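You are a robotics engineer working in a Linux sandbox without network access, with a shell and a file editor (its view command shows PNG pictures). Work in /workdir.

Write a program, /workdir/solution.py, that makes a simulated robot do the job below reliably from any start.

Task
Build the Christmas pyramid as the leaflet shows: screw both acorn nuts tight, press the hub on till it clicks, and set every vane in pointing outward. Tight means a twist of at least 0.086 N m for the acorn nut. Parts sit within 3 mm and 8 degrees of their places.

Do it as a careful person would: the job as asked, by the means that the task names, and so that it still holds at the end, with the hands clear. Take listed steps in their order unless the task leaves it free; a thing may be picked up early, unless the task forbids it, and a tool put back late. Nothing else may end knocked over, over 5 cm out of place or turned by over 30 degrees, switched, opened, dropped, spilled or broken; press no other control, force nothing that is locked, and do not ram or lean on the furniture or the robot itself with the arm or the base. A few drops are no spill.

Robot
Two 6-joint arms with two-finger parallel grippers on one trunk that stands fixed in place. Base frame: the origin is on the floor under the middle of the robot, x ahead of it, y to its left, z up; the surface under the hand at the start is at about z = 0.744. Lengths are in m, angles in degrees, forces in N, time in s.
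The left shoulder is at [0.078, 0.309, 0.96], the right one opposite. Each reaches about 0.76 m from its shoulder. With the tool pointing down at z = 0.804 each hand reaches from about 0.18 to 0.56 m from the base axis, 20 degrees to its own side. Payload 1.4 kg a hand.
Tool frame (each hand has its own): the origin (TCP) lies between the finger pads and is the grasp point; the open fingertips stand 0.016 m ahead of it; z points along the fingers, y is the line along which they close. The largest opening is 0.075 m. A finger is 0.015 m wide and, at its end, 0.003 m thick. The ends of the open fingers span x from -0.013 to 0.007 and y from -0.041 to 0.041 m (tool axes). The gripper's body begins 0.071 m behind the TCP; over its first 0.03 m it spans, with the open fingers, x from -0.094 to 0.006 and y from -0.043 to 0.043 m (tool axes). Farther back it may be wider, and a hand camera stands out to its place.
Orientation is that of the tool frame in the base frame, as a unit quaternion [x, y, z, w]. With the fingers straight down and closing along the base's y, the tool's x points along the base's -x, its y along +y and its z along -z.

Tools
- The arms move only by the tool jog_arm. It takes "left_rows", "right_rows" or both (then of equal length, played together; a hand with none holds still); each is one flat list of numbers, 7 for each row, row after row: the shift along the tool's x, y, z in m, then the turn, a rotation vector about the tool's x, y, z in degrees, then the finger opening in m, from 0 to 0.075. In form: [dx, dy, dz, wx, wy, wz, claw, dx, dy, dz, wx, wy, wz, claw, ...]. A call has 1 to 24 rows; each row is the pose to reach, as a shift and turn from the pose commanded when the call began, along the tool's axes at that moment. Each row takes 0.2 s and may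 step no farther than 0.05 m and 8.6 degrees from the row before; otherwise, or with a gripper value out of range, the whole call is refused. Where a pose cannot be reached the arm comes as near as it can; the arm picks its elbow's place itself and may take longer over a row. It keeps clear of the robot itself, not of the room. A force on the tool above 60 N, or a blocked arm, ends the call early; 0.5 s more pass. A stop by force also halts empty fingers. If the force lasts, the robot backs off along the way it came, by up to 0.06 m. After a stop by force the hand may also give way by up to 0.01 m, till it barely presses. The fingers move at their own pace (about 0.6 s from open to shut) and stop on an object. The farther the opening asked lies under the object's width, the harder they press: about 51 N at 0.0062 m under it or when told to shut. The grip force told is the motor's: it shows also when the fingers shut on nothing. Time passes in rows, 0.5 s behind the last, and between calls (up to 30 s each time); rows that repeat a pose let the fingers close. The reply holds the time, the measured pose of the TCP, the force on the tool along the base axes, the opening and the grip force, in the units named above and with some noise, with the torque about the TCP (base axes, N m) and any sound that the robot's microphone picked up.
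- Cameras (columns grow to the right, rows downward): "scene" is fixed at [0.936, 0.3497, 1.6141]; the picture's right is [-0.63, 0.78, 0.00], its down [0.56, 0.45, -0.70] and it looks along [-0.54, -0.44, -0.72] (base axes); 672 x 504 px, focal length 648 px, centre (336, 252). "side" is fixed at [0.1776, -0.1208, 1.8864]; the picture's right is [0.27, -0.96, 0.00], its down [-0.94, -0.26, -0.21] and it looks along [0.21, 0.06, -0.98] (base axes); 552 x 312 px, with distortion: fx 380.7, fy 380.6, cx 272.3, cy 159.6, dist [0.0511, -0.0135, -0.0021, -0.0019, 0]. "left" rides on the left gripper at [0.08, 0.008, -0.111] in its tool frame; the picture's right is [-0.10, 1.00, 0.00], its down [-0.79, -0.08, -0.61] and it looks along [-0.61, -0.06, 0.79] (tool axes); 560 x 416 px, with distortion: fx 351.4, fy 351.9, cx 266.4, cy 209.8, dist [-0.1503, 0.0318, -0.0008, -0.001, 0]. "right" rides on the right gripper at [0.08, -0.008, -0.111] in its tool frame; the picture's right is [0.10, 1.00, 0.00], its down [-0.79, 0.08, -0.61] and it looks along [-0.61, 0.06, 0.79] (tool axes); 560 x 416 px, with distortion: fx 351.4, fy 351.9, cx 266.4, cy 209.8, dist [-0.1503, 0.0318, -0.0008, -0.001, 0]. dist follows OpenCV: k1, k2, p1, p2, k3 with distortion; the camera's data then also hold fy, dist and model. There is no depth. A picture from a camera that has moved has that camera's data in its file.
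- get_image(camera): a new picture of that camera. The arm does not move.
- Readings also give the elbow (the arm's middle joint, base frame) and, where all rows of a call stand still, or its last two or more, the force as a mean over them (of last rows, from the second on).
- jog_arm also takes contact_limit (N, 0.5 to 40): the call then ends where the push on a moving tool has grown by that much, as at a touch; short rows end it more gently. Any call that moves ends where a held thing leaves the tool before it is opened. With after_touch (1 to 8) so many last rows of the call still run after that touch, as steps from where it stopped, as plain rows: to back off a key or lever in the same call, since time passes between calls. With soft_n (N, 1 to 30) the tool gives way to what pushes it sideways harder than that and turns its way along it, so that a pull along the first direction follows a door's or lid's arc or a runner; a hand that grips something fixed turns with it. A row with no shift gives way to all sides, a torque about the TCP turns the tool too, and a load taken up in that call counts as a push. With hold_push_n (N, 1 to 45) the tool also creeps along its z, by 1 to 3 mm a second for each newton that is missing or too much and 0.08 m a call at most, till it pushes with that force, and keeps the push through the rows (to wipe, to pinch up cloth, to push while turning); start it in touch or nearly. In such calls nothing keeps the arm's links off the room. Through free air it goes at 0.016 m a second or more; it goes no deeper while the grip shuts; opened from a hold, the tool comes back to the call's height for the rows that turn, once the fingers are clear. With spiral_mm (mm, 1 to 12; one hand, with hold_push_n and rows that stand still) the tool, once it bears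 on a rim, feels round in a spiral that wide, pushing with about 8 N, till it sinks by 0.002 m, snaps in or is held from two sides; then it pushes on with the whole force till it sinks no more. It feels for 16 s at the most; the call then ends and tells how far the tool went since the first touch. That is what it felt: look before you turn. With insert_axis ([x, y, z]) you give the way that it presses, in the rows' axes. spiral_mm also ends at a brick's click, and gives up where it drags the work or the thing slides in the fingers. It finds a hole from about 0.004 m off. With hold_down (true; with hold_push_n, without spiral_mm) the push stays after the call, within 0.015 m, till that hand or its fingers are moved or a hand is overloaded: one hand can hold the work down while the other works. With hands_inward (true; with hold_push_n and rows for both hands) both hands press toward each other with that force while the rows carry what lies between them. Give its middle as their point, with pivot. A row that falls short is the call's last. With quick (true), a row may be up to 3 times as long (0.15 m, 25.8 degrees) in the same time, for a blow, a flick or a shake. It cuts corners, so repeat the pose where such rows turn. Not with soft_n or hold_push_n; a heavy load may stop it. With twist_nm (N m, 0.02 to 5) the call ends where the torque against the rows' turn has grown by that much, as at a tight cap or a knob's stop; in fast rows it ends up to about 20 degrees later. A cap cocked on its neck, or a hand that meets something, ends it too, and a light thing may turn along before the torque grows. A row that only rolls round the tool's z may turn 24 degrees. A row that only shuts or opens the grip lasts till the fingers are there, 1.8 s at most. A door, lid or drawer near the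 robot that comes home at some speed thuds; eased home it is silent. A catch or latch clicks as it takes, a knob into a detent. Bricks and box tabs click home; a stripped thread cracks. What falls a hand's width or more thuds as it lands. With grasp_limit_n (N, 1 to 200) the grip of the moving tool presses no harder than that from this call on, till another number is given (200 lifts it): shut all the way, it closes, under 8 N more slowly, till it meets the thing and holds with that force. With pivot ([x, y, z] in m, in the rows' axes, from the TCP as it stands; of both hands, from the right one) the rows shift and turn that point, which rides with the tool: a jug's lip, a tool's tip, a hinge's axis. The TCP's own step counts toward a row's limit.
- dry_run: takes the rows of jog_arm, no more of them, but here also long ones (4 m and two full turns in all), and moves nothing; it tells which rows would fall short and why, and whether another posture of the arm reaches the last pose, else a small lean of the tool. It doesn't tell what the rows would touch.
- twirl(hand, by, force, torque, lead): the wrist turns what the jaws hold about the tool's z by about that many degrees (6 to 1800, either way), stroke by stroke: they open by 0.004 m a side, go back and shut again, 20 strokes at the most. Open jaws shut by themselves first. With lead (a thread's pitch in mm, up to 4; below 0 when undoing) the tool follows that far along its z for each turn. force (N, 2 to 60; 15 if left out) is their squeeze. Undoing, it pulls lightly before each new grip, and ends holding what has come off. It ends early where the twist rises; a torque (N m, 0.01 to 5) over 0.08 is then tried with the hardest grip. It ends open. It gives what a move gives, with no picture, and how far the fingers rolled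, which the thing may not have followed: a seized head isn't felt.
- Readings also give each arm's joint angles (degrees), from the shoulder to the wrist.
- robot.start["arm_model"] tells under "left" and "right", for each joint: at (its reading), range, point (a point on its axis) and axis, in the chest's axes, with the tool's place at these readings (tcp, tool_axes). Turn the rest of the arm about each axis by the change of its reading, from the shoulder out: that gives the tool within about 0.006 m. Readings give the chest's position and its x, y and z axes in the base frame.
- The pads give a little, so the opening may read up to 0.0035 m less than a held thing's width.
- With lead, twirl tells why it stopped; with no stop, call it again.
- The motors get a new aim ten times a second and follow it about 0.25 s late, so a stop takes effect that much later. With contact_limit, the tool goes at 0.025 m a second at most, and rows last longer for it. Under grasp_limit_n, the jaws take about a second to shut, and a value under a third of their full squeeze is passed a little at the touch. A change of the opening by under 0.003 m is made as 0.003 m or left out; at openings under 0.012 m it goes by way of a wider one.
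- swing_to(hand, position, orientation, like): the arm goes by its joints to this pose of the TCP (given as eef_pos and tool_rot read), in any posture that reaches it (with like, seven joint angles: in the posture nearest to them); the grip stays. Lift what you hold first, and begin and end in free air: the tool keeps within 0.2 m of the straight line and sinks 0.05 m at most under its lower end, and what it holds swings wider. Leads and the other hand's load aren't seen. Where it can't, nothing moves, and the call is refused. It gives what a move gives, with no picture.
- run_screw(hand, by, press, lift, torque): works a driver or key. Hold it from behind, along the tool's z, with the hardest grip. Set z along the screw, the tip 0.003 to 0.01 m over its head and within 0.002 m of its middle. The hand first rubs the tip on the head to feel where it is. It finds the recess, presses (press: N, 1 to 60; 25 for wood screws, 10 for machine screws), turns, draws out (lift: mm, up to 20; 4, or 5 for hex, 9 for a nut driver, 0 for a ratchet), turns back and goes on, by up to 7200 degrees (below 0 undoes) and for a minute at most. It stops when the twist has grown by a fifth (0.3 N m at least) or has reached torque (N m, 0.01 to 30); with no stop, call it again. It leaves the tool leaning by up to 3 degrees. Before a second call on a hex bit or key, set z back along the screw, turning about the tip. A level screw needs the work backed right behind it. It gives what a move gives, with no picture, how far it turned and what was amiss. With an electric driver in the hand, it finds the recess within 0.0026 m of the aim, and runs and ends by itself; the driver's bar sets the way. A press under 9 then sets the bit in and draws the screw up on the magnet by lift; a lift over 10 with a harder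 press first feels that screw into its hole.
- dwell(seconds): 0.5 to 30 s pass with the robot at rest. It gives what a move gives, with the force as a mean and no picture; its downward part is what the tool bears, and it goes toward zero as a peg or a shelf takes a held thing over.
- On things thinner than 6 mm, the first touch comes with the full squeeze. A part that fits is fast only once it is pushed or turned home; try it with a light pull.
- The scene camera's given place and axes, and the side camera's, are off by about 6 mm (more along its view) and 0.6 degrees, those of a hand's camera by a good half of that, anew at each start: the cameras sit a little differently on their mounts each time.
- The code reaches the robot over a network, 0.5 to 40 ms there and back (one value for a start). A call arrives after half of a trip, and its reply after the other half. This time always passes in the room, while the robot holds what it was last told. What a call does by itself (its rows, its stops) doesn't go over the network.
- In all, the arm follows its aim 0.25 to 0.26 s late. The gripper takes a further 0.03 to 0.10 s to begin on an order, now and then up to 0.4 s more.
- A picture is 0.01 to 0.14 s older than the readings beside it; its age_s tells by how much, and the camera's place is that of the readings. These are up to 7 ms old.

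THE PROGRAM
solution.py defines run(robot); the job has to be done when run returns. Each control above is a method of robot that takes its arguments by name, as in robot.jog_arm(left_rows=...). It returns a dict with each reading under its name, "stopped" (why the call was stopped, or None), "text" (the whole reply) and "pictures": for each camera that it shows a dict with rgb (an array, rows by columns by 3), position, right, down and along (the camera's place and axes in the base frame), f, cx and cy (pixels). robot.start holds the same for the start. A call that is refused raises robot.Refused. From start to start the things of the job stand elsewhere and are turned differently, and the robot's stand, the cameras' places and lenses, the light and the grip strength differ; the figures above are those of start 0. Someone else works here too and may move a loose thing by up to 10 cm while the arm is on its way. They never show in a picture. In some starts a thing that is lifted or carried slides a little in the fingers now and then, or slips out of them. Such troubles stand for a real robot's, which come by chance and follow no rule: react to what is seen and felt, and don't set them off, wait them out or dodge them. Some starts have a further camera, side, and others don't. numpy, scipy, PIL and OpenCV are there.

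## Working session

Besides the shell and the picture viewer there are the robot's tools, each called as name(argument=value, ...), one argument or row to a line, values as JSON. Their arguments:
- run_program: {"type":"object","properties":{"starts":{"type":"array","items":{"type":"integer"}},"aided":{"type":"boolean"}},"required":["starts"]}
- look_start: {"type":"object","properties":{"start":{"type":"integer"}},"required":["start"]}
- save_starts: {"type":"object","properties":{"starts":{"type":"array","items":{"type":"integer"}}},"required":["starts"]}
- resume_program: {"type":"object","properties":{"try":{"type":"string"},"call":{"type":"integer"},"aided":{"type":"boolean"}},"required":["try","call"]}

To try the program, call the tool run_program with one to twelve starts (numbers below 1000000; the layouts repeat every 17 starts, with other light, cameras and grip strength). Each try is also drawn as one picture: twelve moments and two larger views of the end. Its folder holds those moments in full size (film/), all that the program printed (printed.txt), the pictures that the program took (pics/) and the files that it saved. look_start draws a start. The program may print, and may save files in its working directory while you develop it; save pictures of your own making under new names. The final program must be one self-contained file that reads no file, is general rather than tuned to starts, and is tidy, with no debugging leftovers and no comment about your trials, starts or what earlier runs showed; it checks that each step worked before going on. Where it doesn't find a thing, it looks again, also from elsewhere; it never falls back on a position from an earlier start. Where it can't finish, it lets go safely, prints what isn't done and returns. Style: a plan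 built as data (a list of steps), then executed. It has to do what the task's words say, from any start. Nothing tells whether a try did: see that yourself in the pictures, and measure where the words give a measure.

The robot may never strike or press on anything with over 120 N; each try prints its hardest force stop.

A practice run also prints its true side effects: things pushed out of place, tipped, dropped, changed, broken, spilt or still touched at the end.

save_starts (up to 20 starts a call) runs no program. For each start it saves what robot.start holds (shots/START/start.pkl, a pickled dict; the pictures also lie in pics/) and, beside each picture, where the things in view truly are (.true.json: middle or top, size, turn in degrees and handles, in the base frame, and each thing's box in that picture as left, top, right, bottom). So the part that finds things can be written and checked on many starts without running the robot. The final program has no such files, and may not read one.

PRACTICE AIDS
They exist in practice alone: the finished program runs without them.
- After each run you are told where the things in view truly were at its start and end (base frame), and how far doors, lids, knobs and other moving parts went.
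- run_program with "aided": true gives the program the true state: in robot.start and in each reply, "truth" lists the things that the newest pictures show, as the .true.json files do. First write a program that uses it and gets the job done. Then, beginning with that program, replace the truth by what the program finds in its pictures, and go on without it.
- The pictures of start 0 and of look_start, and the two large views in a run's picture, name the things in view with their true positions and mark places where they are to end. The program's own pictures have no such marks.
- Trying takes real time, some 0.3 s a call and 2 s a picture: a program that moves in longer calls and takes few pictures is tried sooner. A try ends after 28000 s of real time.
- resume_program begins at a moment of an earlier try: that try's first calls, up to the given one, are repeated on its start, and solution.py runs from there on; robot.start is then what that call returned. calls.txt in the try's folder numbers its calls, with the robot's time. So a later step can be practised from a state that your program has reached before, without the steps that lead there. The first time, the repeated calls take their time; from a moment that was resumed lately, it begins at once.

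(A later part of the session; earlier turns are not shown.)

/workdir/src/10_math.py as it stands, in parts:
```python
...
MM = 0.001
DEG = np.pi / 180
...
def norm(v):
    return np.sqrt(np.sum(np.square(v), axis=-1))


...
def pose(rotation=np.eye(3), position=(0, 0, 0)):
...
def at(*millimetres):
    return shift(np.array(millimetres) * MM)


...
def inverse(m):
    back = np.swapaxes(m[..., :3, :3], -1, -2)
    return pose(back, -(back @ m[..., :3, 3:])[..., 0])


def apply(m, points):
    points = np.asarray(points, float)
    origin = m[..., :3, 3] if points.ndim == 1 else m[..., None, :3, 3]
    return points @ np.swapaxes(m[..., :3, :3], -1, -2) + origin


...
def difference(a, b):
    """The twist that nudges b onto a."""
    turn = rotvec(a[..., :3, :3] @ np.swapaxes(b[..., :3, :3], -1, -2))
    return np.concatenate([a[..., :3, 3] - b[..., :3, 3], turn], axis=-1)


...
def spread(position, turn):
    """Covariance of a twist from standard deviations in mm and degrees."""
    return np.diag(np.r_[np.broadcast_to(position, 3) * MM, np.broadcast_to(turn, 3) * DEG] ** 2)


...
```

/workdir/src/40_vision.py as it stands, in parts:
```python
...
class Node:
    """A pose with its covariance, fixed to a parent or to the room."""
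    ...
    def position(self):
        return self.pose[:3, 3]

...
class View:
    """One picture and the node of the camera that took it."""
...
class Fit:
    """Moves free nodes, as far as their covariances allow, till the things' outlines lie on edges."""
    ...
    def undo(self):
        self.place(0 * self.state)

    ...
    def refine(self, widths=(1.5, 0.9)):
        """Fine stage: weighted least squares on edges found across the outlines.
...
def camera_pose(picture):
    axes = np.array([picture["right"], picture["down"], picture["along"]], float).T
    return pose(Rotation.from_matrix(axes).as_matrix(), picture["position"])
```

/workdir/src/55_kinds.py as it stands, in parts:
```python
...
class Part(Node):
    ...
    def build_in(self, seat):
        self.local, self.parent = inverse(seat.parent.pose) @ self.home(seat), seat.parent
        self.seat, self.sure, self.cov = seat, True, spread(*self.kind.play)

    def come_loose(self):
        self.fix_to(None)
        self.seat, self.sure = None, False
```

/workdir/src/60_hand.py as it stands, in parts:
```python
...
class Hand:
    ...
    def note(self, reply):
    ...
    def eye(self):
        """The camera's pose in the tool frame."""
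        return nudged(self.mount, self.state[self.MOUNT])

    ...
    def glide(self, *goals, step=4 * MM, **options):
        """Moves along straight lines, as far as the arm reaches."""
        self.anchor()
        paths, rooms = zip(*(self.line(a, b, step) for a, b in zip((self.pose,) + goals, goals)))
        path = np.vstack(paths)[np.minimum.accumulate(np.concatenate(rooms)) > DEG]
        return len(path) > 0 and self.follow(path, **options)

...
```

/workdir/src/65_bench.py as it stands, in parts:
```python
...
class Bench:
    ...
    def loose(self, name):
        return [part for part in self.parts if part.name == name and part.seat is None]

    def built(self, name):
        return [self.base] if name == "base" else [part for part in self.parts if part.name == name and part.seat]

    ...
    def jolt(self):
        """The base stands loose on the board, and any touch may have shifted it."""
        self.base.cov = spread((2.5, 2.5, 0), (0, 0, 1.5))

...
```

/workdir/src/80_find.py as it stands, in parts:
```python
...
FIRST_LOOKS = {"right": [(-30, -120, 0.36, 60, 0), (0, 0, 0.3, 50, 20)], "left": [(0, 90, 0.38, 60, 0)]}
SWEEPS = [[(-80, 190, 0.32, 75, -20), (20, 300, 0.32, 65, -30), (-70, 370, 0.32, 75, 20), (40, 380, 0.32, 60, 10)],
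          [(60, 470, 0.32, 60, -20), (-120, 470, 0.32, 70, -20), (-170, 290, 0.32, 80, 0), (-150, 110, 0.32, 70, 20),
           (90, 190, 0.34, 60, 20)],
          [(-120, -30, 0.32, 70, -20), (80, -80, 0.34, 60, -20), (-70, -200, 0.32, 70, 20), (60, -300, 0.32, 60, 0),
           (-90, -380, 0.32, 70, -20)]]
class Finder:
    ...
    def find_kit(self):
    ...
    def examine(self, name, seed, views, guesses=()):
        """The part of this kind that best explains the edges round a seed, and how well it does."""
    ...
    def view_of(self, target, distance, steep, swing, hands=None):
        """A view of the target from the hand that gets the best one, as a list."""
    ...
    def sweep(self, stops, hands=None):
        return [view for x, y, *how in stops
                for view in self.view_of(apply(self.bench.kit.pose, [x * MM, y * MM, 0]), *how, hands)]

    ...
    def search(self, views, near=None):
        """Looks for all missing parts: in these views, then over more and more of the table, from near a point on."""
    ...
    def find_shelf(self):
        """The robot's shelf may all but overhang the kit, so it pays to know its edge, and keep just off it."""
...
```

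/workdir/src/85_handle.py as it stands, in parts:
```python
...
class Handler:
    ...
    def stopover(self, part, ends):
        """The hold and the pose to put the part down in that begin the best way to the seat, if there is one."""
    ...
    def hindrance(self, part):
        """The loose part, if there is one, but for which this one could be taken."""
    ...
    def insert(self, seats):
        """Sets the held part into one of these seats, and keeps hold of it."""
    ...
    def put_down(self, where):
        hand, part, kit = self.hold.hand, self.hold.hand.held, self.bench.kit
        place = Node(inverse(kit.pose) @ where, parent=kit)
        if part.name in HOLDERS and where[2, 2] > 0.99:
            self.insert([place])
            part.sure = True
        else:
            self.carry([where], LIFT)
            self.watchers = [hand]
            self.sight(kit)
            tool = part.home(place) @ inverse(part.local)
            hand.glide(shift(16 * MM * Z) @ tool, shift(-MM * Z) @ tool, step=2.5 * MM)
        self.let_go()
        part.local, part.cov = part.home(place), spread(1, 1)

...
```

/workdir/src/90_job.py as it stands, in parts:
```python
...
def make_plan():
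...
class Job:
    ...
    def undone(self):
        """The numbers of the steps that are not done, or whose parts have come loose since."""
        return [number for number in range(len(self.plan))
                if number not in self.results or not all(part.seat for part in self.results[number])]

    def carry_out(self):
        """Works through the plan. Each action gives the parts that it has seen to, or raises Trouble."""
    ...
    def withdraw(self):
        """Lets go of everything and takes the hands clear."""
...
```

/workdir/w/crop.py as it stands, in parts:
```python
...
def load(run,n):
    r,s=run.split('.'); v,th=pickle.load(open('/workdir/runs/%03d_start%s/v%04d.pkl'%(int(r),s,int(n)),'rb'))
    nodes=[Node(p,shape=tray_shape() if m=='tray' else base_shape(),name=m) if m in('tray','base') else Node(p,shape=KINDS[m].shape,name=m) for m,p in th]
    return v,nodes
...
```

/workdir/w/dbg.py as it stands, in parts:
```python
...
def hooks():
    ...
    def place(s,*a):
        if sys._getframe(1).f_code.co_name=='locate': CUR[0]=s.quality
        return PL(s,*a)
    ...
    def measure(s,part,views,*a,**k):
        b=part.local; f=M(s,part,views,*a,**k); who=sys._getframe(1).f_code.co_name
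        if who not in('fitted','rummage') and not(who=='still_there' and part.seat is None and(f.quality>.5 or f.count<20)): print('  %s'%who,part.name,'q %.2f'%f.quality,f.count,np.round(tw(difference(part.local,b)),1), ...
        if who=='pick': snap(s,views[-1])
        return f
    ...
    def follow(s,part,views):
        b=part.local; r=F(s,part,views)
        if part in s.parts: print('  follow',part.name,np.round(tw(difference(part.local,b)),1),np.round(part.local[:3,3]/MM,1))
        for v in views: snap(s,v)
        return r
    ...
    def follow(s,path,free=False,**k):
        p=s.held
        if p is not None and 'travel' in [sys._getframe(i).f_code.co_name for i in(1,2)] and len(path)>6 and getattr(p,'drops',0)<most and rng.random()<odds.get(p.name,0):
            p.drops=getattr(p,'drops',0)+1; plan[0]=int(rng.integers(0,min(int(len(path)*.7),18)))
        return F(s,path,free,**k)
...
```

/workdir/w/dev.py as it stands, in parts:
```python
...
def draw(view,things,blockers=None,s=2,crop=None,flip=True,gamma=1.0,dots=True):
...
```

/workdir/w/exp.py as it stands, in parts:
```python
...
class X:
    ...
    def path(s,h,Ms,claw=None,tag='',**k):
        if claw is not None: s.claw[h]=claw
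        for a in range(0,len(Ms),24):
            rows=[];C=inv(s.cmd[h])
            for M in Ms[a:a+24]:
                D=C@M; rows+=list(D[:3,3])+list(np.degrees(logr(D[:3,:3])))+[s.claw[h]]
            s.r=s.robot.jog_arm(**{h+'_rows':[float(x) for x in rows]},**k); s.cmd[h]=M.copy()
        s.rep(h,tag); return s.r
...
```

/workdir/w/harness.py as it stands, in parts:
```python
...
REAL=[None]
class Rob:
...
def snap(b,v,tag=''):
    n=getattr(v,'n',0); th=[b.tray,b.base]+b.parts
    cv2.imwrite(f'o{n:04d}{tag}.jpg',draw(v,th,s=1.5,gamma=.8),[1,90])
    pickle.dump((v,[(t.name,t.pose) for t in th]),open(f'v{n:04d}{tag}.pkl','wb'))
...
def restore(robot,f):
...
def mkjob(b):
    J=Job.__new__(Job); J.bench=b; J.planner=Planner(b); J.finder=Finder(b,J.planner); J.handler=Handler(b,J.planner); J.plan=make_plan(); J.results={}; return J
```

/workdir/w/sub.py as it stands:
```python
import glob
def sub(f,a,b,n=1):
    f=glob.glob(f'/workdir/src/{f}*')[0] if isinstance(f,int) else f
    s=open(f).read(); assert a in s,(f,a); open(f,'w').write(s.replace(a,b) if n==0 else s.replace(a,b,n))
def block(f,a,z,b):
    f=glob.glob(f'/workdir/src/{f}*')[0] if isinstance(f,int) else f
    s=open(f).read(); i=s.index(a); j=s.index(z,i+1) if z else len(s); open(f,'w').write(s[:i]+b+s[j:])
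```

```bash
cd /workdir/w; cat > x220.py <<'E'
from dbg import *
import dbg
def build(robot,ck,start):
    old,k=restore(robot,ck)
    REAL[0]=types.SimpleNamespace(start=pickle.load(open(f'/workdir/shots/{start}/start.pkl','rb')))
    R=Rob(REAL[0]); J=Job(R,make_plan()); J.finder.find_kit(); REAL[0]=robot
    for p in old.parts:
        if p.parent is None: p.local=J.bench.kit.pose@inverse(old.kit.pose)@p.local
    old.hands,old.kit.local,old.robot=J.bench.hands,J.bench.kit.local,R; old.base.local=np.eye(4); old.jolt()
    J=mkjob(old); J.results=k; return J
def run(robot):
    hooks()
    try:
        beam=robot.start['t']<1000
        J=build(robot,*(('061_start169/ck_334.pkl',220) if beam else ('058_start158/ck_586.pkl',226))); b=J.bench
        b.trunk.local=at(12,0,4)
        for x in b.hands: x.note(robot.start)
        for x in b.hands:
            x.opening=x.width
            if norm((x.pose-x.berth)[:3,3])>.06: x.glide(at(0,0,60)@x.pose)
        l,r=b.hands
        J.finder.sweep(FIRST_LOOKS['right'],[r]); J.finder.sweep(FIRST_LOOKS['left']+SWEEPS[0][:2],[l]); J.finder.find_shelf()
        b.follow(b.built('carousel')[0],J.finder.view_of(b.base.position+.03*Z,.36,35,0,[r]))
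        if beam:
            p=b.loose('beam')[0]; p.come_loose(); p.local=at(20,20,40)@p.local; J.plan=J.plan[:11]
        else:
            p=min(b.built('nut'),key=lambda p:p.fast); p.come_loose()
        J.carry_out(); print('undone',J.undone()); J.withdraw()
    except Exception: traceback.print_exc(file=sys.stdout)
E
cat > t226.py <<'E'
from x220 import *
J=build(None,'058_start158/ck_586.pkl',226); b=J.bench; H=J.handler; P=J.planner; b.trunk.local=at(12,0,4)
print([(np.round(apply(inverse(b.kit.pose),p.position)/MM),p.fast) for p in b.built('nut')],J.undone())
nut=min(b.built('nut'),key=lambda p:p.position[1])
def view(n):
    f=glob.glob(f'/workdir/runs/067_start226/pics/{n}_*.png')[0]; d=json.load(open(f[:-3]+'json')); d['rgb']=cv2.imread(f)[...,::-1]
    v=View(d,Node(camera_pose(d),spread(12,3)),[]); marks=[b.tray,b.base]+[p for p in b.parts if p is not nut and p.name not in('angel','spruce','hub')]
    best=[]
    for _ in range(4):
        f=Fit([v],marks,[v.camera],marks).search(1500,20).search(300,8).search(60,5).refine(); best.append((f.quality,f.state,f)); f.undo()
    q,s,f=max(best,key=lambda e:e[0]); f.place(s); print(n,'q',[round(e[0],2) for e in best]); return v
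V={n:view(n) for n in (596,602,607,629,631)}
home=nut.local.copy()
for vs in ((596,),(602,),(607,),(602,607)):
    nut.local=home; f=b.measure(nut,[V[n] for n in vs],spread(3,8),200); print(vs,f.quality,tw(difference(nut.local,home)))
cv2.imwrite('a.png',np.hstack([draw(V[n],[b.tray,b.base]+b.parts,s=3,gamma=.8)[150:750,550:1050] for n in (596,602,607)]))
b.parts.remove(nut)
m,p=J.finder.examine('nut',apply(b.kit.pose,[.055,-.155,.012]),[V[629],V[631]]); print(m,apply(inverse(b.kit.pose),p.middle)/MM,p.tilt/DEG); b.parts.append(p)
t=time.time(); h=H.hindrance(p); print(h and (h.name,apply(inverse(b.kit.pose),h.position)),time.time()-t)
hold,where=H.stopover(h,0); print(hold.hand.side,hold.grip,np.round(apply(inverse(b.kit.pose),where[:3,3])/MM),where[:3,:3],time.time()-t)
E
export OMP_NUM_THREADS=1 OPENBLAS_NUM_THREADS=1; timeout 500 python t226.py
```

```text
[(array([  0.,  74., 140.]), True), (array([ -1., -72., 146.]), False)] [14, 15, 16, 17, 18, 19, 20, 21, 22, 23]
596 q [0.66, 0.66, 0.66, 0.66]
602 q [0.59, 0.59, 0.59, 0.59]
607 q [0.61, 0.61, 0.61, 0.61]
629 q [0.49, 0.49, 0.49, 0.49]
631 q [0.4, 0.4, 0.4, 0.4]
(596,) 0.4963095451945427 [-0.68  1.47  3.28  1.17  0.51 -0.01]
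(602,) 0.6575374685684571 [ 4.35 -0.71 -0.07 -3.18 -8.17 -0.17]
(607,) 0.6440026126925834 [-0.51  3.52  2.86 -8.2   3.1  -0.35]
(602, 607) 0.5613018171755354 [ 3.61 -3.33 -2.39 -7.99 -6.    0.01]
0.6530927716858441 [  67.44 -165.49    9.94] 179.01909023067026
('vane', array([ 0.  , -0.18,  0.01])) 0.4951138496398926
right Grip(point=(9, 0, 21), width=6.9, opening=22, back=35, cost=0, tilts=(0, 0)) [-115.   88.    0.] [[ 0. -1.  0.]
 [ 1.  0.  0.]
 [ 0.  0.  1.]] 2.6283841133117676
```

View /workdir/w/a.png

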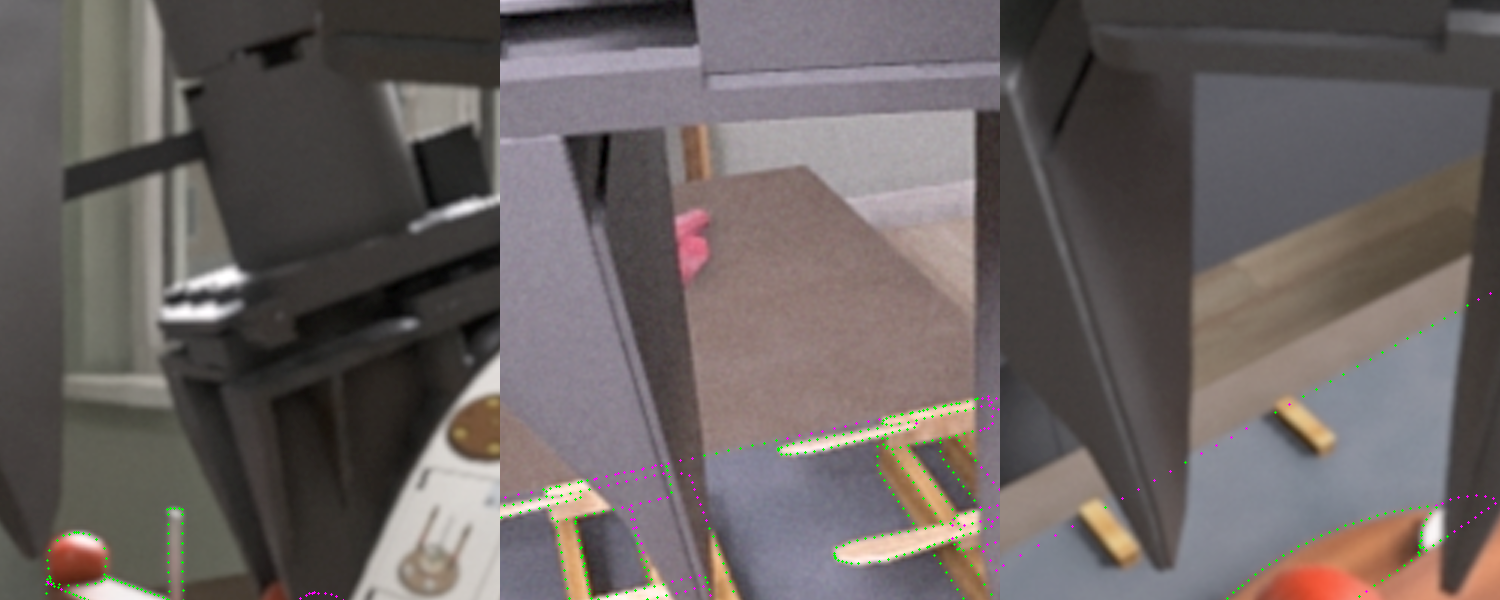

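```bash
cd /workdir/w; cat > e140.py <<'E'
from sub import *
sub(85,'''        if part.name in HOLDERS and where[2, 2] > 0.99:
''','''        if any(norm(place.local[:3, 3] / MM - hole) < 1 for hole in HOLDERS.get(part.name, ())):
''')
sub('/workdir/w/x220.py','''            p=min(b.built('nut'),key=lambda p:p.fast); p.come_loose()
''','''            p=min(b.built('nut'),key=lambda p:p.fast); V=[]
            for h,sw in ((r,-40),(r,40)):
                V+=J.finder.view_of(p.position-.03*Z,.2,15,sw,[h]); b.follow(p.parent,V[-1:])
            p.build_in(p.seat); b.measure(p,V,spread(3,8),200); [snap(b,v) for v in V]; ck((b,J.results),'nut'); return
''')
E
python e140.py; cat > ../solution.py <<'E'
import sys; sys.path.insert(0,'/workdir/w')
from x220 import run
E
```

```text
(no output)
```

resume_program(
  try="067_start220",
  call=332,
)

```text
start 220: the program ran to its end; ended at 911 s after 80 calls; force stops 0; side effects: none; picture: runs/069_start220/film.png
truly, at the start (base frame, m): carousel with spindle middle [0.494, 0.185, 0.827], turned -67.0 degrees; turned angel middle [0.481, 0.413, 0.746], turned 128.0 degrees; turned spruce middle [0.461, 0.327, 0.773], turned 113.0 degrees; turned pillar middle [0.525, 0.282, 0.821], turned -97.0 degrees; turned pillar middle [0.532, 0.342, 0.821], turned -97.0 degrees; cross beam middle [0.243, 0.014, 0.761], turned -97.0 degrees; pyramid vane middle [0.43, -0.19, 0.774], turned -7.0 degrees; pyramid vane middle [0.421, -0.269, 0.774], turned -7.0 degrees; pyramid vane middle [0.411, -0.349, 0.774], turned -7.0 degrees; pyramid vane middle [0.281, -0.172, 0.774], turned -7.0 degrees; pyramid vane middle [0.272, -0.252, 0.774], turned -7.0 degrees; pyramid vane middle [0.262, -0.331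, 0.774], turned -7.0 degrees; wax tea light middle [0.227, 0.149, 0.752], turned 76.0 degrees; wax tea light middle [0.283, 0.252, 0.756], turned 33.0 degrees; wax tea light middle [0.31, 0.309, 0.756], turned 76.0 degrees; wax tea light middle [0.338, 0.381, 0.756], turned 82.0 degrees
truly, at the end (base frame, m): carousel with spindle middle [0.406, -0.005, 0.848], turned 171.0 degrees; turned angel middle [0.411, 0.026, 0.797], turned 50.0 degrees; turned spruce middle [0.401, -0.036, 0.797], turned -20.0 degrees; turned pillar middle [0.395, -0.078, 0.825], turned -98.0 degrees; turned pillar middle [0.418, 0.068, 0.825], turned -99.0 degrees; cross beam middle [0.406, -0.005, 0.883], turned -99.0 degrees; pyramid vane middle [0.43, -0.19, 0.774], turned -7.0 degrees; pyramid vane middle [0.421, -0.269, 0.774], turned -7.0 degrees; pyramid vane middle [0.411, -0.349, 0.774], turned -7.0 degrees; pyramid vane middle [0.281, -0.172, 0.774], turned -7.0 degrees; pyramid vane middle [0.272, -0.252, 0.774], turned -7.0 degrees; pyramid vane middle [0.262, -0.331, 0.774], turned -7.0 degrees; wax tea light middle [0.478, 0.036, 0.768], turned 167.0 degrees; wax tea light middle [0.464, -0.065, 0.768], turned 111.0 degrees; wax tea light middle [0.335, -0.045, 0.768], turned 42.0 degrees; wax tea light middle [0.349, 0.055, 0.768], turned 107.0 degrees
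```

```bash
cd /workdir; d=$(ls -d runs/068_*); echo $d; grep -v "^  look" $d/log.txt | cut -c1-170 | head -90
```

```text
ls: cannot access 'runs/068_*': No such file or directory
grep: /log.txt: No such file or directory
```

```bash
cd /workdir; grep -v "^  look" runs/069_start220/log.txt | cut -c1-150 | head -60
```

```text
  still_there beam q 0.33 269 [ 2.2  0.2  3.4 -0.3 -0.4  0.2]
  find_shelf trunk q 0.68 70 [ 8.1  0.   4.   0.   0.  -0.3] 0.88/21 0.59/49
  follow carousel [ 0.2 -0.2 -0.1 -0.1 -0.4 85. ] [ 0.2  0.1 21.1]
== set in beam attempt 0 call 23 t 778 wall 708 cpu 7
 inspect beam [-142.   22.   48.] tilt 0
  examine 0.75 beam [-119.   34.   11.] tilt 90
 choose take beam L pose 0 grip 0 yaw 90 lean -180 cost inf
 choose take beam R pose 0 grip 5 yaw 270 lean 7 cost 0.5
 choose stopover beam L pose 143 grip 5 yaw 90 lean -7 cost 6.2
  pick beam q 0.90 208 [-1.1 -1.8 -2.6 -0.4  0.2  0.4]
  jaws 34 w 9.9 g 32.2 F [ 0.1 -0.3  0.3] T [0.   0.   0.03]
  grip 34 [-0.8  2.1 -0.4  0.2  0.3  0.1] w 9.9 g 32.2 F [ 0.1 -0.3  0.3] T [0.   0.   0.03]
 put_down [-89. 467.  10.] [ 0.73 -0.42  0.54]
  sight beam q 0.93 101 [-0.4  0.   1.4 -0.  -2.8 -0.2]
  sight beam q 0.94 102 [-0.6 -0.   4.1 -0.2 -1.5 -0.2]
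 inspect beam [-89. 467.  10.] tilt 57
  examine 0.78 beam [-92. 466.  -6.] tilt 5
 choose take beam L pose 0 grip 0 yaw 270 lean 21 cost 1.2
  pick beam q 0.88 242 [-0.8  0.2 -0.4  0.3 -0.3  0.2]
  jaws 51 w 24.6 g 25.9 F [ 0.2 -1.1  0.3] T [ 0.01 -0.05  0.01]
  grip 51 [ 0.2  0.5  1.5  0.2 -0.1 -0.1] w 24.6 g 25.9 F [ 0.2 -1.1  0.3] T [ 0.01 -0.05  0.01]
  watch 56 2 angle 98 dist 351
  sight beam q 0.80 443 [ 0.4  0.1 -0.7  1.4  0.3 -0.8] 0.86/181 0.76/262
  sight beam q 0.80 442 [ 0.4  0.1 -0.7  1.7  0.4 -0.9] 0.85/181 0.76/261
  poised 60 [-0.3 -0.1 -2.8  0.1  0.  -0.1]
  lowered 70 True [-0.   0.8  0.1  0.1 -0.1  0. ] w 24.6 g 26.1 F [-1.7  0.   1.3] T [-0.08 -0.05  0.  ]
  sight beam q 0.81 398 [-0.1 -0.1  0.2  0.7  0.1 -0.3] 0.82/161 0.77/237
  sight beam q 0.81 398 [-0.1 -0.1  0.2  0.9  0.1 -0.3] 0.82/162 0.77/236
  sits [-0.1  0.  -0.4  0.3  0.6 -0. ]
  still_there beam q 0.86 441 [-0.2 -0.1 -0.7 -0.1  0.8 -0.2] 0.84/197 0.85/244
undone []
```

resume_program(
  try="067_start226",
  call=553,
)

```text
start 226: the program ran to its end; ended at 1323 s after 31 calls; force stops 0; side effects: none; picture: runs/070_start226/film.png
truly, at the start (base frame, m): carousel with spindle middle [0.452, 0.184, 0.825], turned -60.0 degrees; turned angel middle [0.424, 0.4, 0.759], turned 21.0 degrees; turned spruce middle [0.412, 0.326, 0.771], turned 71.0 degrees; turned pillar middle [0.472, 0.284, 0.82], turned -90.0 degrees; turned pillar middle [0.471, 0.344, 0.82], turned -90.0 degrees; cross beam middle [0.224, -0.016, 0.76], turned -90.0 degrees; pyramid vane middle [0.435, -0.196, 0.772], turned 0.0 degrees; pyramid vane middle [0.435, -0.276, 0.772], turned 0.0 degrees; pyramid vane middle [0.435, -0.356, 0.772], turned 0.0 degrees; pyramid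 vane middle [0.285, -0.196, 0.772], turned 0.0 degrees; pyramid vane middle [0.285, -0.276, 0.772], turned 0.0 degrees; pyramid vane middle [0.285, -0.356, 0.772], turned 0.0 degrees; wax tea light middle [0.247, 0.134, 0.755], turned -90.0 degrees; wax tea light middle [0.196, 0.215, 0.752], turned 163.0 degrees; wax tea light middle [0.247, 0.274, 0.755], turned -90.0 degrees; wax tea light middle [0.264, 0.347, 0.755], turned -18.0 degrees
truly, at the end (base frame, m): carousel with spindle middle [0.389, -0.023, 0.846], turned -114.0 degrees; turned angel middle [0.417, -0.036, 0.795], turned -28.0 degrees; turned spruce middle [0.36, -0.01, 0.795], turned 167.0 degrees; turned pillar middle [0.39, -0.097, 0.824], turned -180.0 degrees; turned pillar middle [0.387, 0.051, 0.824], turned -2.0 degrees; cross beam middle [0.389, -0.022, 0.882], turned -89.0 degrees; pyramid vane middle [0.435, -0.196, 0.772], turned 0.0 degrees; pyramid vane middle [0.435, -0.276, 0.772], turned 0.0 degrees; pyramid vane middle [0.435, -0.356, 0.772], turned 0.0 degrees; pyramid vane middle [0.285, -0.196, 0.772], turned 0.0 degrees; pyramid vane middle [0.285, -0.276, 0.772], turned 0.0 degrees; pyramid vane middle [0.285, -0.356, 0.772], turned 0.0 degrees; wax tea light middle [0.455, -0.073, 0.767], turned -149.0 degrees; wax tea light middle [0.322, 0.028, 0.767], turned -119.0 degrees; wax tea light middle [0.453, 0.029, 0.767], turned -7.0 degrees; wax tea light middle [0.324, -0.075, 0.767], turned 166.0 degrees
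```

```bash
cd /workdir; d=$(ls -dt runs/*_start226 | head -1); echo $d; cat $d/log.txt | cut -c1-170 | head -60; ls $d $d/pics | tr '\n' ' '
```

```text
runs/070_start226
  look 5 r q 0.74 [ -5.3 -11.7   0.3  -2.2   1.5   0.9] base [ 6.3 -7.2  0.9] 
  look 7 r q 0.75 [ 1.1 -2.   0.5 -0.1  0.   0. ] base [-0.  -0.  -0.1] 
  look 12 l q 0.73 [-6.2 -8.5  3.7 -0.2 -2.7  1.6] base [-0.1  0.2 -0.1] 
  look 14 l q 0.85 [ 0.7  0.1 -1.   0.2  0.1 -0. ] base [-0.2 -0.  -0. ] 
  look 16 l q 0.82 [-0.6 -0.8  1.2 -0.1  0.  -0.1] base [0.1 0.1 0. ] 
  look 19 l q 0.82 [-0.8 -0.2 -0.2 -0.   0.  -0. ] base [ 0.   0.1 -0.1] 
  look 24 r q 0.76 [ 0.  -1.  -0.  -0.1 -0.   0. ] base [-0.1  0.3  0.1] 
  find_shelf trunk q 0.63 73 [-3.7  0.  -0.2  0.   0.  -0.2] 0.84/23 0.52/50
  look 26 r q 0.74 [-0.9  0.8 -0.1 -0.  -0.1  0.1] base [ 0.1 -0.3  0.1] 
  follow carousel [  0.1   0.2  -0.   -0.1   0.  -21.8] [ 0.2  0.3 21.2]
  look 28 r q 0.75 [-0.3  1.1  0.5  0.3 -0.1 -0. ] base [ 0.2 -0.2  0. ] 
  follow pillar [ 0.1 -0.1 -0.1  0.5  0.1  0. ] [  0.3 -74.    6.1]
  look 31 r q 0.73 [ 0.  -0.5 -0.2  0.  -0.3 -0. ] base [-0.5  0.   0.1] 
  follow pillar [-0.4  0.1 -0.3 -0.4  0.4 -0. ] [ -0.2 -73.8   5.8]
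  run nut q 0.71 110 [ -0.5   7.1  -0.1   3.2 -20.7   0.8] 0.61/56 0.69/54
CHECKPOINT nut
runs/070_start226: calls.txt ck_nut.pkl film film.png log.txt o0026.jpg o0028.jpg o0031.jpg pics printed.txt solution.py v0026.pkl v0028.pkl v0031.pkl  runs/070_start226/pics: 608_right.json 608_right.png 613_right.json 613_right.png 615_right.json 615_right.png 620_left.json 620_left.png 622_left.json 622_left.png 625_left.json 625_left.png 628_left.json 628_left.png 633_right.json 633_right.png 635_right.json 635_right.png 637_right.json 637_right.png 640_right.json 640_right.png 
```

```bash
cd /workdir; python - <<'E'
import cv2,numpy as np
T=[cv2.resize(cv2.imread(f'runs/070_start226/pics/{n}_right.png')[::-1,::-1][60:300,150:430],None,fx=2.5,fy=2.5,interpolation=cv2.INTER_CUBIC) for n in (637,640)]
cv2.imwrite('w/a.png',np.hstack(T))
E
```

```text
(no output)
```

View /workdir/w/a.png

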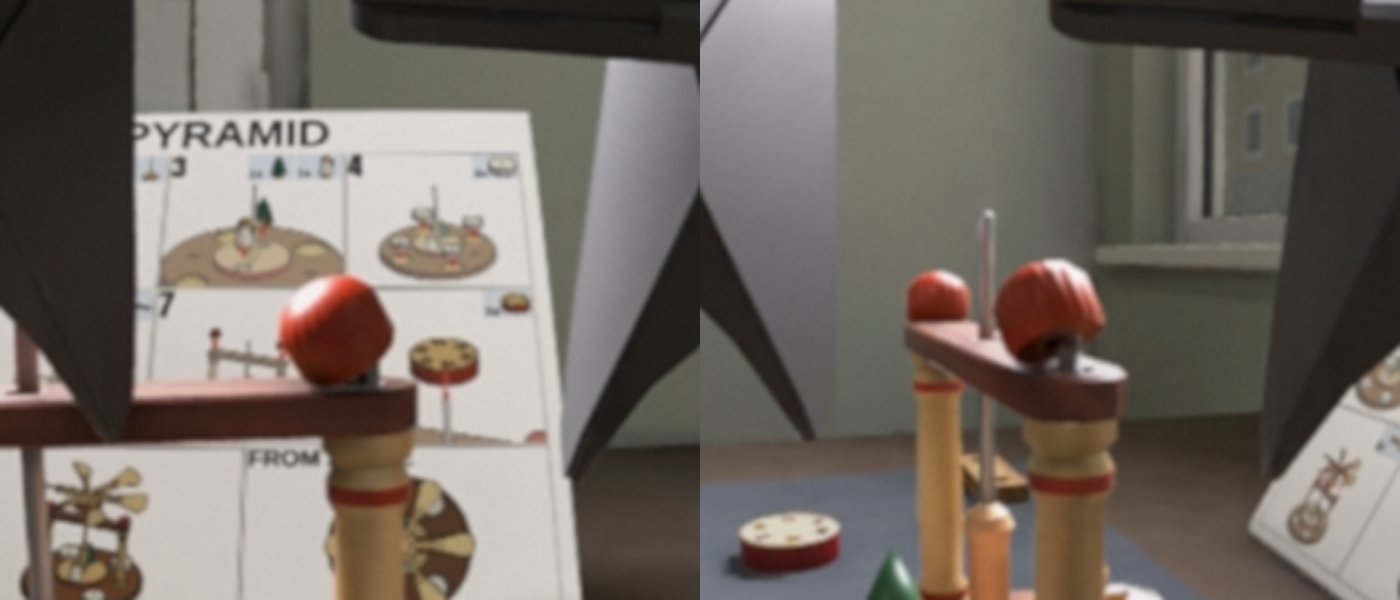

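```bash
cd /workdir; python - <<'E'
import cv2,numpy as np
g=lambda f:(255*(cv2.imread(f'runs/067_start226/pics/{f}.png')[::-1,::-1]/255.)**.7).astype(np.uint8)
R=[cv2.resize(g(f'{n}_right')[200:416,170:370],None,fx=3.4,fy=3.4,interpolation=cv2.INTER_CUBIC) for n in (588,596)]
L=[cv2.resize(g(f'{n}_left')[180:416,50:390],None,fx=2,fy=2,interpolation=cv2.INTER_CUBIC) for n in (589,597)]
cv2.imwrite('w/a.png',np.vstack([np.hstack(R),np.hstack(L)]))
E
cd runs; for d in 058_* 061_*; do [ -f $d/log.txt ] && awk -v d=$d '/^==/{on=($2=="set"&&$4=="nut"); if(on) printf "\n%s:",substr(d,10)} on&&/sits|SITS|still_there nut|lowered/{s=$0; sub(/ w .*/,"",s); gsub(/ +/," ",s); sub(/\] [0-9].*/,"]",s); printf "%s",s}' $d/log.txt; done | cut -c1-250
```

```text
147: lowered 350 True [-0.5 0.5 0.3 -0. -0.1 -0.1] sits [-0.2 -0.1 0.6 0.4 -1.3 0. ] still_there nut q 0.79 67 [ 0.2 -0.2 -0.2 -0. -1.5 0. ]
147: lowered 474 True [-0.4 0.4 0.6 0. 0.1 -0.1] sits [ 0.2 0. 0.3 -0.2 -0.7 0. ] still_there nut q 0.86 83 [-0.4 0. 0.3 0.1 0.5 -0. ]
148: lowered 359 True [ 0.3 0.1 1.1 0.1 -0. -0.1] sits [-0.8 -0.3 1.3 -0.1 -0.3 0. ] still_there nut q 0.77 72 [ 0.3 0. -0.1 0.5 -1.3 -0. ]
148: lowered 513 True [ 0.4 0.5 1.4 0.2 -0.1 -0.1] sits [-0.3 -0. 1.2 -0.2 0.7 0. ] still_there nut q 0.77 78 [ 0.2 -0.2 0.2 -0.9 -1.9 0. ]
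149: lowered 381 True [0.2 0.6 1.2 0.1 0.1 0.1] sits [-0. -0.4 0.9 0.2 -1.7 0. ] still_there nut q 0.81 75 [ 0.1 0.3 0.2 0.5 -0.9 -0. ]
149: lowered 549 True [-1.1 1.4 -0.3 0.4 0.3 -0. ] sits [ 0.4 -0.2 0.8 -0.8 -1.5 -0. ] still_there nut q 0.84 74 [-0.1 0.5 0.4 -0.3 0. 0. ]
150:
150:
150:
150: lowered 385 False [ 3.9 -2.1 7.1 -1.3 -1.2 0.2] SITS NOT [-0.3 1.6 7.5 -0.2 -3.2 0. ] lowered 397 False [ 2.8 -1.2 6. -1. -0.9 0.3] SITS NOT [ 1.6 0.7 7.8 -0.3 -1. -0. ] lowered 408 False [ 3.5 -1.6 6.6 -0.9 -1.2 0.1] SITS NOT [ 0.8 0.2 7.4 -1.4
150: lowered 500 False [ 1.4 -3.5 6. -1.4 -0.7 0. ] SITS NOT [-0.5 -3.4 5.2 -3.8 -1.1 -0. ] lowered 512 False [ 0.2 -1. 3.4 -0.5 -0.3 -0.1] SITS NOT [-0.1 -1.3 5.2 -1.5 0.1 -0. ] lowered 526 False [ 1.4 -2.1 4.8 -0.8 -0.6 -0.1] SITS NOT [-1.3 -3.1 5.
150: lowered 640 True [ 0.5 -0.3 1.5 -0. 0. 0.1] sits [ 0.1 0.1 0.3 -0.1 -0.2 0. ] still_there nut q 0.82 60 [ 0.1 -0.3 0. -0.1 0.2 0. ]
150: lowered 792 True [ 0.9 0.1 0.5 0.1 0.3 -0.2] sits [ 0.2 0. 0.5 0.8 -0.1 -0. ] still_there nut q 0.76 58 [-0.3 -0.4 0.2 0.4 -0.5 0. ]
151: lowered 387 True [ 2.7 -1.4 2.3 -0.6 -1. 0.1] SITS NOT [ 3.3 0.7 3.1 -0.7 -2. 0. ] lowered 397 True [ 2.5 -0.7 1.4 -0.1 -0.7 0.2] sits [ 0.5 -0.4 0.9 -0.5 -3. -0. ] still_there nut q 0.75 66 [ 0.1 0.1 0.1 -0.3 -0.6 -0. ]
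151: lowered 619 True [-0.2 -0.2 0.3 -0.1 -0.1 -0.1] sits [ 0.2 0.2 0.9 0.4 -2. -0. ] still_there nut q 0.84 68 [-0.1 0.3 0.2 0. 0.4 -0. ]
152: lowered 341 True [0.4 0.1 0.3 0.2 0. 0.1] sits [-0.9 -0.9 0.8 0.9 0.7 -0. ] still_there nut q 0.84 82 [-0.2 -0.2 0.4 -0.4 0.5 -0. ]
152: lowered 459 True [ 0.1 -0.8 -2.1 -0.1 -0.1 -0. ] sits [ 0.4 0. 0.2 -0.3 -1.3 -0. ] still_there nut q 0.85 73 [ 0. 0.1 0.1 0.2 -0.2 -0. ]
153: lowered 355 True [ 0.1 -0. 0.6 -0. -0. 0. ] sits [ 0.5 0.7 0.8 6.2 -4.3 -0.1] still_there nut q 0.88 69 [-0.4 0.1 0.4 -0.4 0.2 0. ]
153: lowered 482 True [ 0.3 -0.9 -0.7 -0.3 -0.4 -0.2] sits [ 0.3 -0.5 0.4 -0.9 -1.8 0. ] still_there nut q 0.80 68 [-0. 0.3 0.2 0.2 -0.3 -0. ]
154: lowered 387 False [ 3. -1.1 3.8 -0.3 -0.8 0.1] SITS NOT [ 6.5 1. -2.1 4.9 -5.5 0.2] still_there nut q 0.41 50 [-0. -1.7 -0.1 0.2 0. -0. ]
154: lowered 419 True [ 0.2 0.7 0.6 -0.2 -0.2 0.1] sits [ 1.1 -0.6 0.7 -0.3 -7.3 -0.2] still_there nut q 0.81 72 [-0.1 -0. -0. 0.7 0.3 0. ]
154:
154: lowered 598 True [-0.1 -0.7 0.3 0.1 -0.1 -0. ] sits [ 0.3 0.1 0.7 0.5 -1.7 0. ] still_there nut q 0.73 64 [ 0. 0.1 0.2 -0.5 -1.3 0. ]
155: lowered 361 True [-0.4 0. 0.4 -0. -0.1 -0. ] sits [-1.1 -0.1 0.1 0.5 2.5 -0. ] still_there nut q 0.81 76 [ 0. -0. 0.1 -0.5 0.4 -0. ]
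155: lowered 490 True [-0.4 -0.4 -0. -0.1 0.1 -0.1] sits [ 0.3 -0.1 0.4 -0.7 -1.3 -0. ] still_there nut q 0.77 66 [-0. 0.6 0.4 0.4 0.4 -0. ]
156: lowered 378 True [ 0.7 -1. 0.5 -0.3 -0.1 -0. ] sits [ 0.2 -0.3 0.4 -0.5 0.3 -0. ] still_there nut q 0.90 64 [ 0.1 0.2 0.2 0.2 0.1 -0. ]
156: lowered 513 True [ 1.2 -1.5 1.2 -0.5 -0.4 -0. ] sits [ 0.5 -0.1 0.6 -0.5 -2.2 0. ] still_there nut q 0.88 70 [-0. 0.2 0.2 0.3 0.1 0. ]
157: lowered 375 True [ 1.2 -0.6 0.5 -0.2 -0.3 0. ] sits [ 1. 1.1 0.3 3.9 -4.4 -0. ] still_there nut q 0.82 65 [-0.6 0.3 0.7 -0.5 0.3 0. ]
157: lowered 499 True [-0.3 0. 0.7 -0.2 -0.1 0. ] sits [ 0.6 -0.2 0.5 -0.2 -1.8 0. ] still_there nut q 0.84 67 [-0. 0.3 0.2 0.4 -0.1 -0. ]
158:
158: lowered 407 True [ 0.9 -1.6 0.4 -0.4 -0.2 0. ] SITS NOT [ 2. -0.5 2.5 -1.4 -0.5 0. ] lowered 419 True [ 1.2 -2.9 0.8 -1. -0.3 -0.2] sits [-0.3 -0.8 0.6 -2.3 -0.5 0. ] still_there nut q 0.82 76 [-0.1 -0.2 0.2 -1.6 0.7 0. ]
158: lowered 579 True [-0.5 1.3 -4.1 0.5 0.2 -0.2] sits [ 0.1 0.3 0.6 0.3 -1.2 0. ] still_there nut q 0.82 60 [-0.2 0.7 0.2 -0.2 0.2 -0. ]
161: still_there nut q 0.00 70 [-0. -0. -0. 0. -0. -0.] lowered 396 True [-0. 0.1 -1.4 -0.2 -0.2 -0.2] sits [ 0. -0.1 0.5 -0.2 -1.2 0. ] still_there nut q 0.84 67 [-0. 0.1 0.1 0.6 -0. 0. ]
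161: lowered 610 False [ 3. -1.6 4.6 -0.9 -0.8 0. ] sits [ 0.5 -0.2 1. -0.6 -1.3 0. ] still_there nut q 0.79 64 [ 0. 0.1 0.2 -0.4 -0.5 -0. ]
162: lowered 390 True [ 1.2 0.8 0.8 0.1 -0.1 0. ] sits [ 0.5 0.4 1.1 1.1 -1.5 -0. ] still_there nut q 0.83 69 [-0.5 0.4 0.5 0. -0.3 0. ]
162: lowered 581 True [-0.3 -0.6 -0.6 0. -0. 0. ] sits [ 0.7 0.6 0.1 1.5 -1.9 0. ] still_there nut q 0.76 68 [-0.2 0.3 0.4 0.3 0.5 -0. ]
163: lowered 358 True [-0.3 -0.5 -0.5 0.3 0.2 -0.4] sits [-0.1 -0.3 0.5 0.5 -0.3 0. ] still_there nut q 0.71 105 [-0.3 0.7 -0.2 -0.4 -0. 0. ]
163: lowered 564 True [ 0.1 -0.3 0.4 -0.1 0.1 -0.1] sits [-1.5 -0.3 0.5 0.2 -0.7 -0. ] still_there nut q 0.83 86 [-0.3 -0.1 0. 1.4 -1. 0. ]
165: lowered 339 True [ 0.9 -1.1 1. -0.3 -0.1 -0.1] sits [ 1. -2.2 1.2 0.5 -0.3 0. ] still_there nut q 0.86 77 [-0. 0. 0.3 0.2 -0.4 -0. ]
165: lowered 470 True [ 3.1 0.4 2.1 0.3 -1.2 0.1] SITS NOT [ 2.2 2.4 1.6 -0.4 -1.6 0. ] lowered 482 True [ 0.1 -0.7 1. -0.3 -0.1 -0.2] SITS NOT [ 0.2 -0.3 2. -0.4 -0.2 0. ] lowered 491 False [ 1.8 -0.5 3.7 -0.2 -0.9 0. ] SITS NOT [ 1.7 0.4 3.2 -3. 4.
166: lowered 375 True [-0.5 0.4 0.6 -0.2 -0.3 -0.1] sits [ 0.4 -0.4 0.9 0.1 -1.5 0. ] still_there nut q 0.79 79 [-0. 0.4 0.4 0.2 -0.6 -0. ]
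166: lowered 533 True [ 0.1 -0.1 1.6 -0.1 -0.1 -0. ] sits [ 1. -0.4 0.9 -1.3 -2.3 -0. ] still_there nut q 0.82 74 [-0.3 0.6 0.3 -0.4 0.4 -0. ]
167: lowered 371 True [-0.6 0.4 0.9 -0.2 -0.3 0.2] sits [-0.6 -0.4 1. 0.1 -1.3 0. ] still_there nut q 0.81 67 [ 0.2 -0. 0.1 -0.4 -1.4 0. ]
167: lowered 533 True [ 0.3 -0. -0.3 -0.4 -0.3 0. ] sits [ 0. 0.2 0.6 -0.3 -0.5 0. ] still_there nut q 0.78 84 [-0.1 0.2 0. -0.8 -0.6 -0. ]
169: lowered 380 True [ 0.3 -0.3 -0.8 -0. 0.1 -0. ] sits [ 0.4 -1.1 0.3 0.6 0.9 0. ] still_there nut q 0.83 75 [-0.2 -0.2 0.7 -1.2 1. -0. ]
169: lowered 519 True [ 0.3 -0.3 -3.1 -0.1 -0. 0. ] sits [ 0.5 -0.1 0. -0.1 -0.9 0. ] still_there nut q 0.81 76 [ 0.1 0.1 0.1 0.3 -0.6 0. ]
171: lowered 373 True [-0.7 -0.5 -0.1 -0.3 -0. -0. ] sits [-0.5 -2.2 1.1 -1.7 0.4 -0. ] still_there nut q 0.81 52 [ 0. 0.1 -0.5 0.4 -0. -0. ]
171: lowered 583 True [-0.4 0.1 -0.2 -0.3 -0.1 -0.1] sits [ 0.7 -0.1 0.6 -0.6 -1.1 -0. ] still_there nut q 0.75 65 [ 0. -0. 0.1 -0.2 -0.1 0. ]
172: lowered 350 True [ 0.1 0.2 -0.2 -0.1 -0.1 0.1] sits [-0.3 -0.4 1.1 2.8 -0.7 0. ] still_there nut q 0.77 76 [-0.2 -0.1 0.4 -0.3 0.1 -0. ]
172: lowered 542 True [-1.1 0.4 0.2 -0.2 -0.2 -0.1] sits [ 0.3 0.2 0.8 0. -1.5 0. ] still_there nut q 0.77 71 [-0.3 -0.1 0.2 -1.1 0.1 -0. ]
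174: lowered 379 True [ 1.1 0.1 0.5 -0. 0. 0. ] sits [ 0.4 0.5 0.8 3.3 -3.4 0.1] still_there nut q 0.85 66 [-0.4 0.2 0.4 -0.1 0.8 0. ]
174: lowered 527 True [-0.8 0.7 0.6 -0. 0.2 0.1] sits [ 1. 0.1 0.8 0.7 -4.7 0.1] still_there nut q 0.75 67 [ 0.2 0. 0.1 0. -0.7 -0. ]
176: lowered 429 True [ 0.1 0.2 -0.2 -0.2 -0.1 0.1] sits [ 0.5 -0. 0.6 -0.1 -1.9 -0. ] still_there nut q 0.74 66 [-0. 0.2 0.2 0.1 -0.4 -0. ]
176: lowered 594 True [-0.4 0.3 0.7 -0.2 0.1 -0.1] sits [ 0.7 0.1 0.6 0.1 -1.5 0. ] still_there nut q 0.82 68 [-0.1 0.6 0.4 -0. -0.6 0. ]
```

View /workdir/w/a.png

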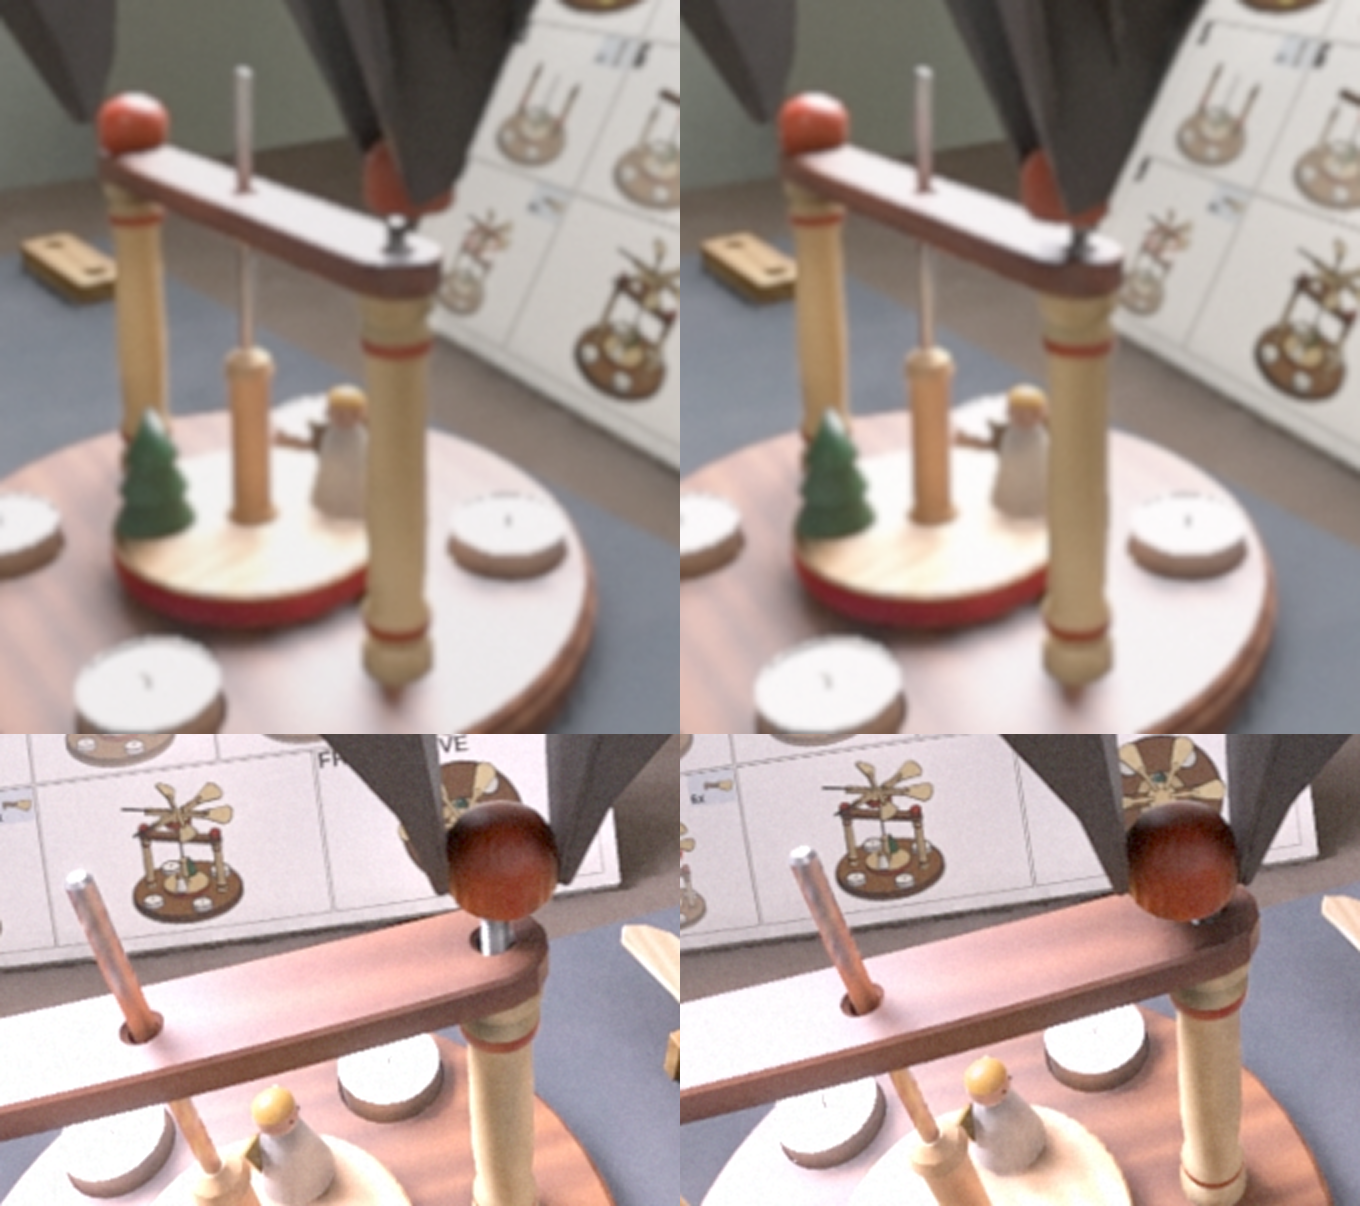

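```bash
cd /workdir; wc -l solution.py; cp bak/solution_v3.py solution.py; diff -r bak/src_c15 src | grep -c '^[<>]'; cd runs; for d in 05[3-9]_* 06[0-2]_*; do [ -f $d/log.txt ] && awk -v d=$d '/^==/{on=($2=="set"&&$4=="nut")} on&&/poised/{print "P",$0} on&&/ sits/{print "S",$0} on&&/still_there nut/{print "T",$0}' $d/log.txt; done > ../w/nutstats.txt; python - <<'E'
import re,numpy as np
np.set_printoptions(suppress=True,precision=1,linewidth=200)
D={k:[] for k in 'PST'}
for l in open('/workdir/w/nutstats.txt'):
    v=np.array(re.search(r'\[(.*?)\]',l)[1].split(),float); D[l[0]].append(v)
for k,v in D.items():
    v=np.array(v); print(k,len(v),'lateral',np.sort(np.hypot(v[:,0],v[:,1]))[-12:],'z',np.sort(v[:,2])[:8],np.sort(v[:,2])[-8:])
E
```

```text
2 solution.py
49
P 140 lateral [0.7 0.7 0.7 0.7 0.8 0.8 0.9 0.9 1.  2.1 2.4 3.3] z [-4.1 -3.6 -3.5 -3.4 -3.2 -3.1 -2.8 -2.6] [2.2 2.4 2.4 2.6 3.3 5.2 5.3 6.1]
S 95 lateral [1.5 1.5 1.9 1.9 2.1 2.2 2.3 2.4 2.4 2.5 2.7 4.7] z [-1.1 -0.1 -0.   0.   0.1  0.1  0.1  0.1] [1.1 1.1 1.2 1.2 1.2 1.3 1.4 3.7]
T 98 lateral [0.7 0.7 0.7 0.7 0.7 0.7 0.8 0.8 0.8 1.2 1.7 2. ] z [-2.  -0.8 -0.5 -0.2 -0.2 -0.2 -0.1 -0.1] [0.6 0.6 0.7 0.7 0.7 0.7 0.7 0.8]
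```

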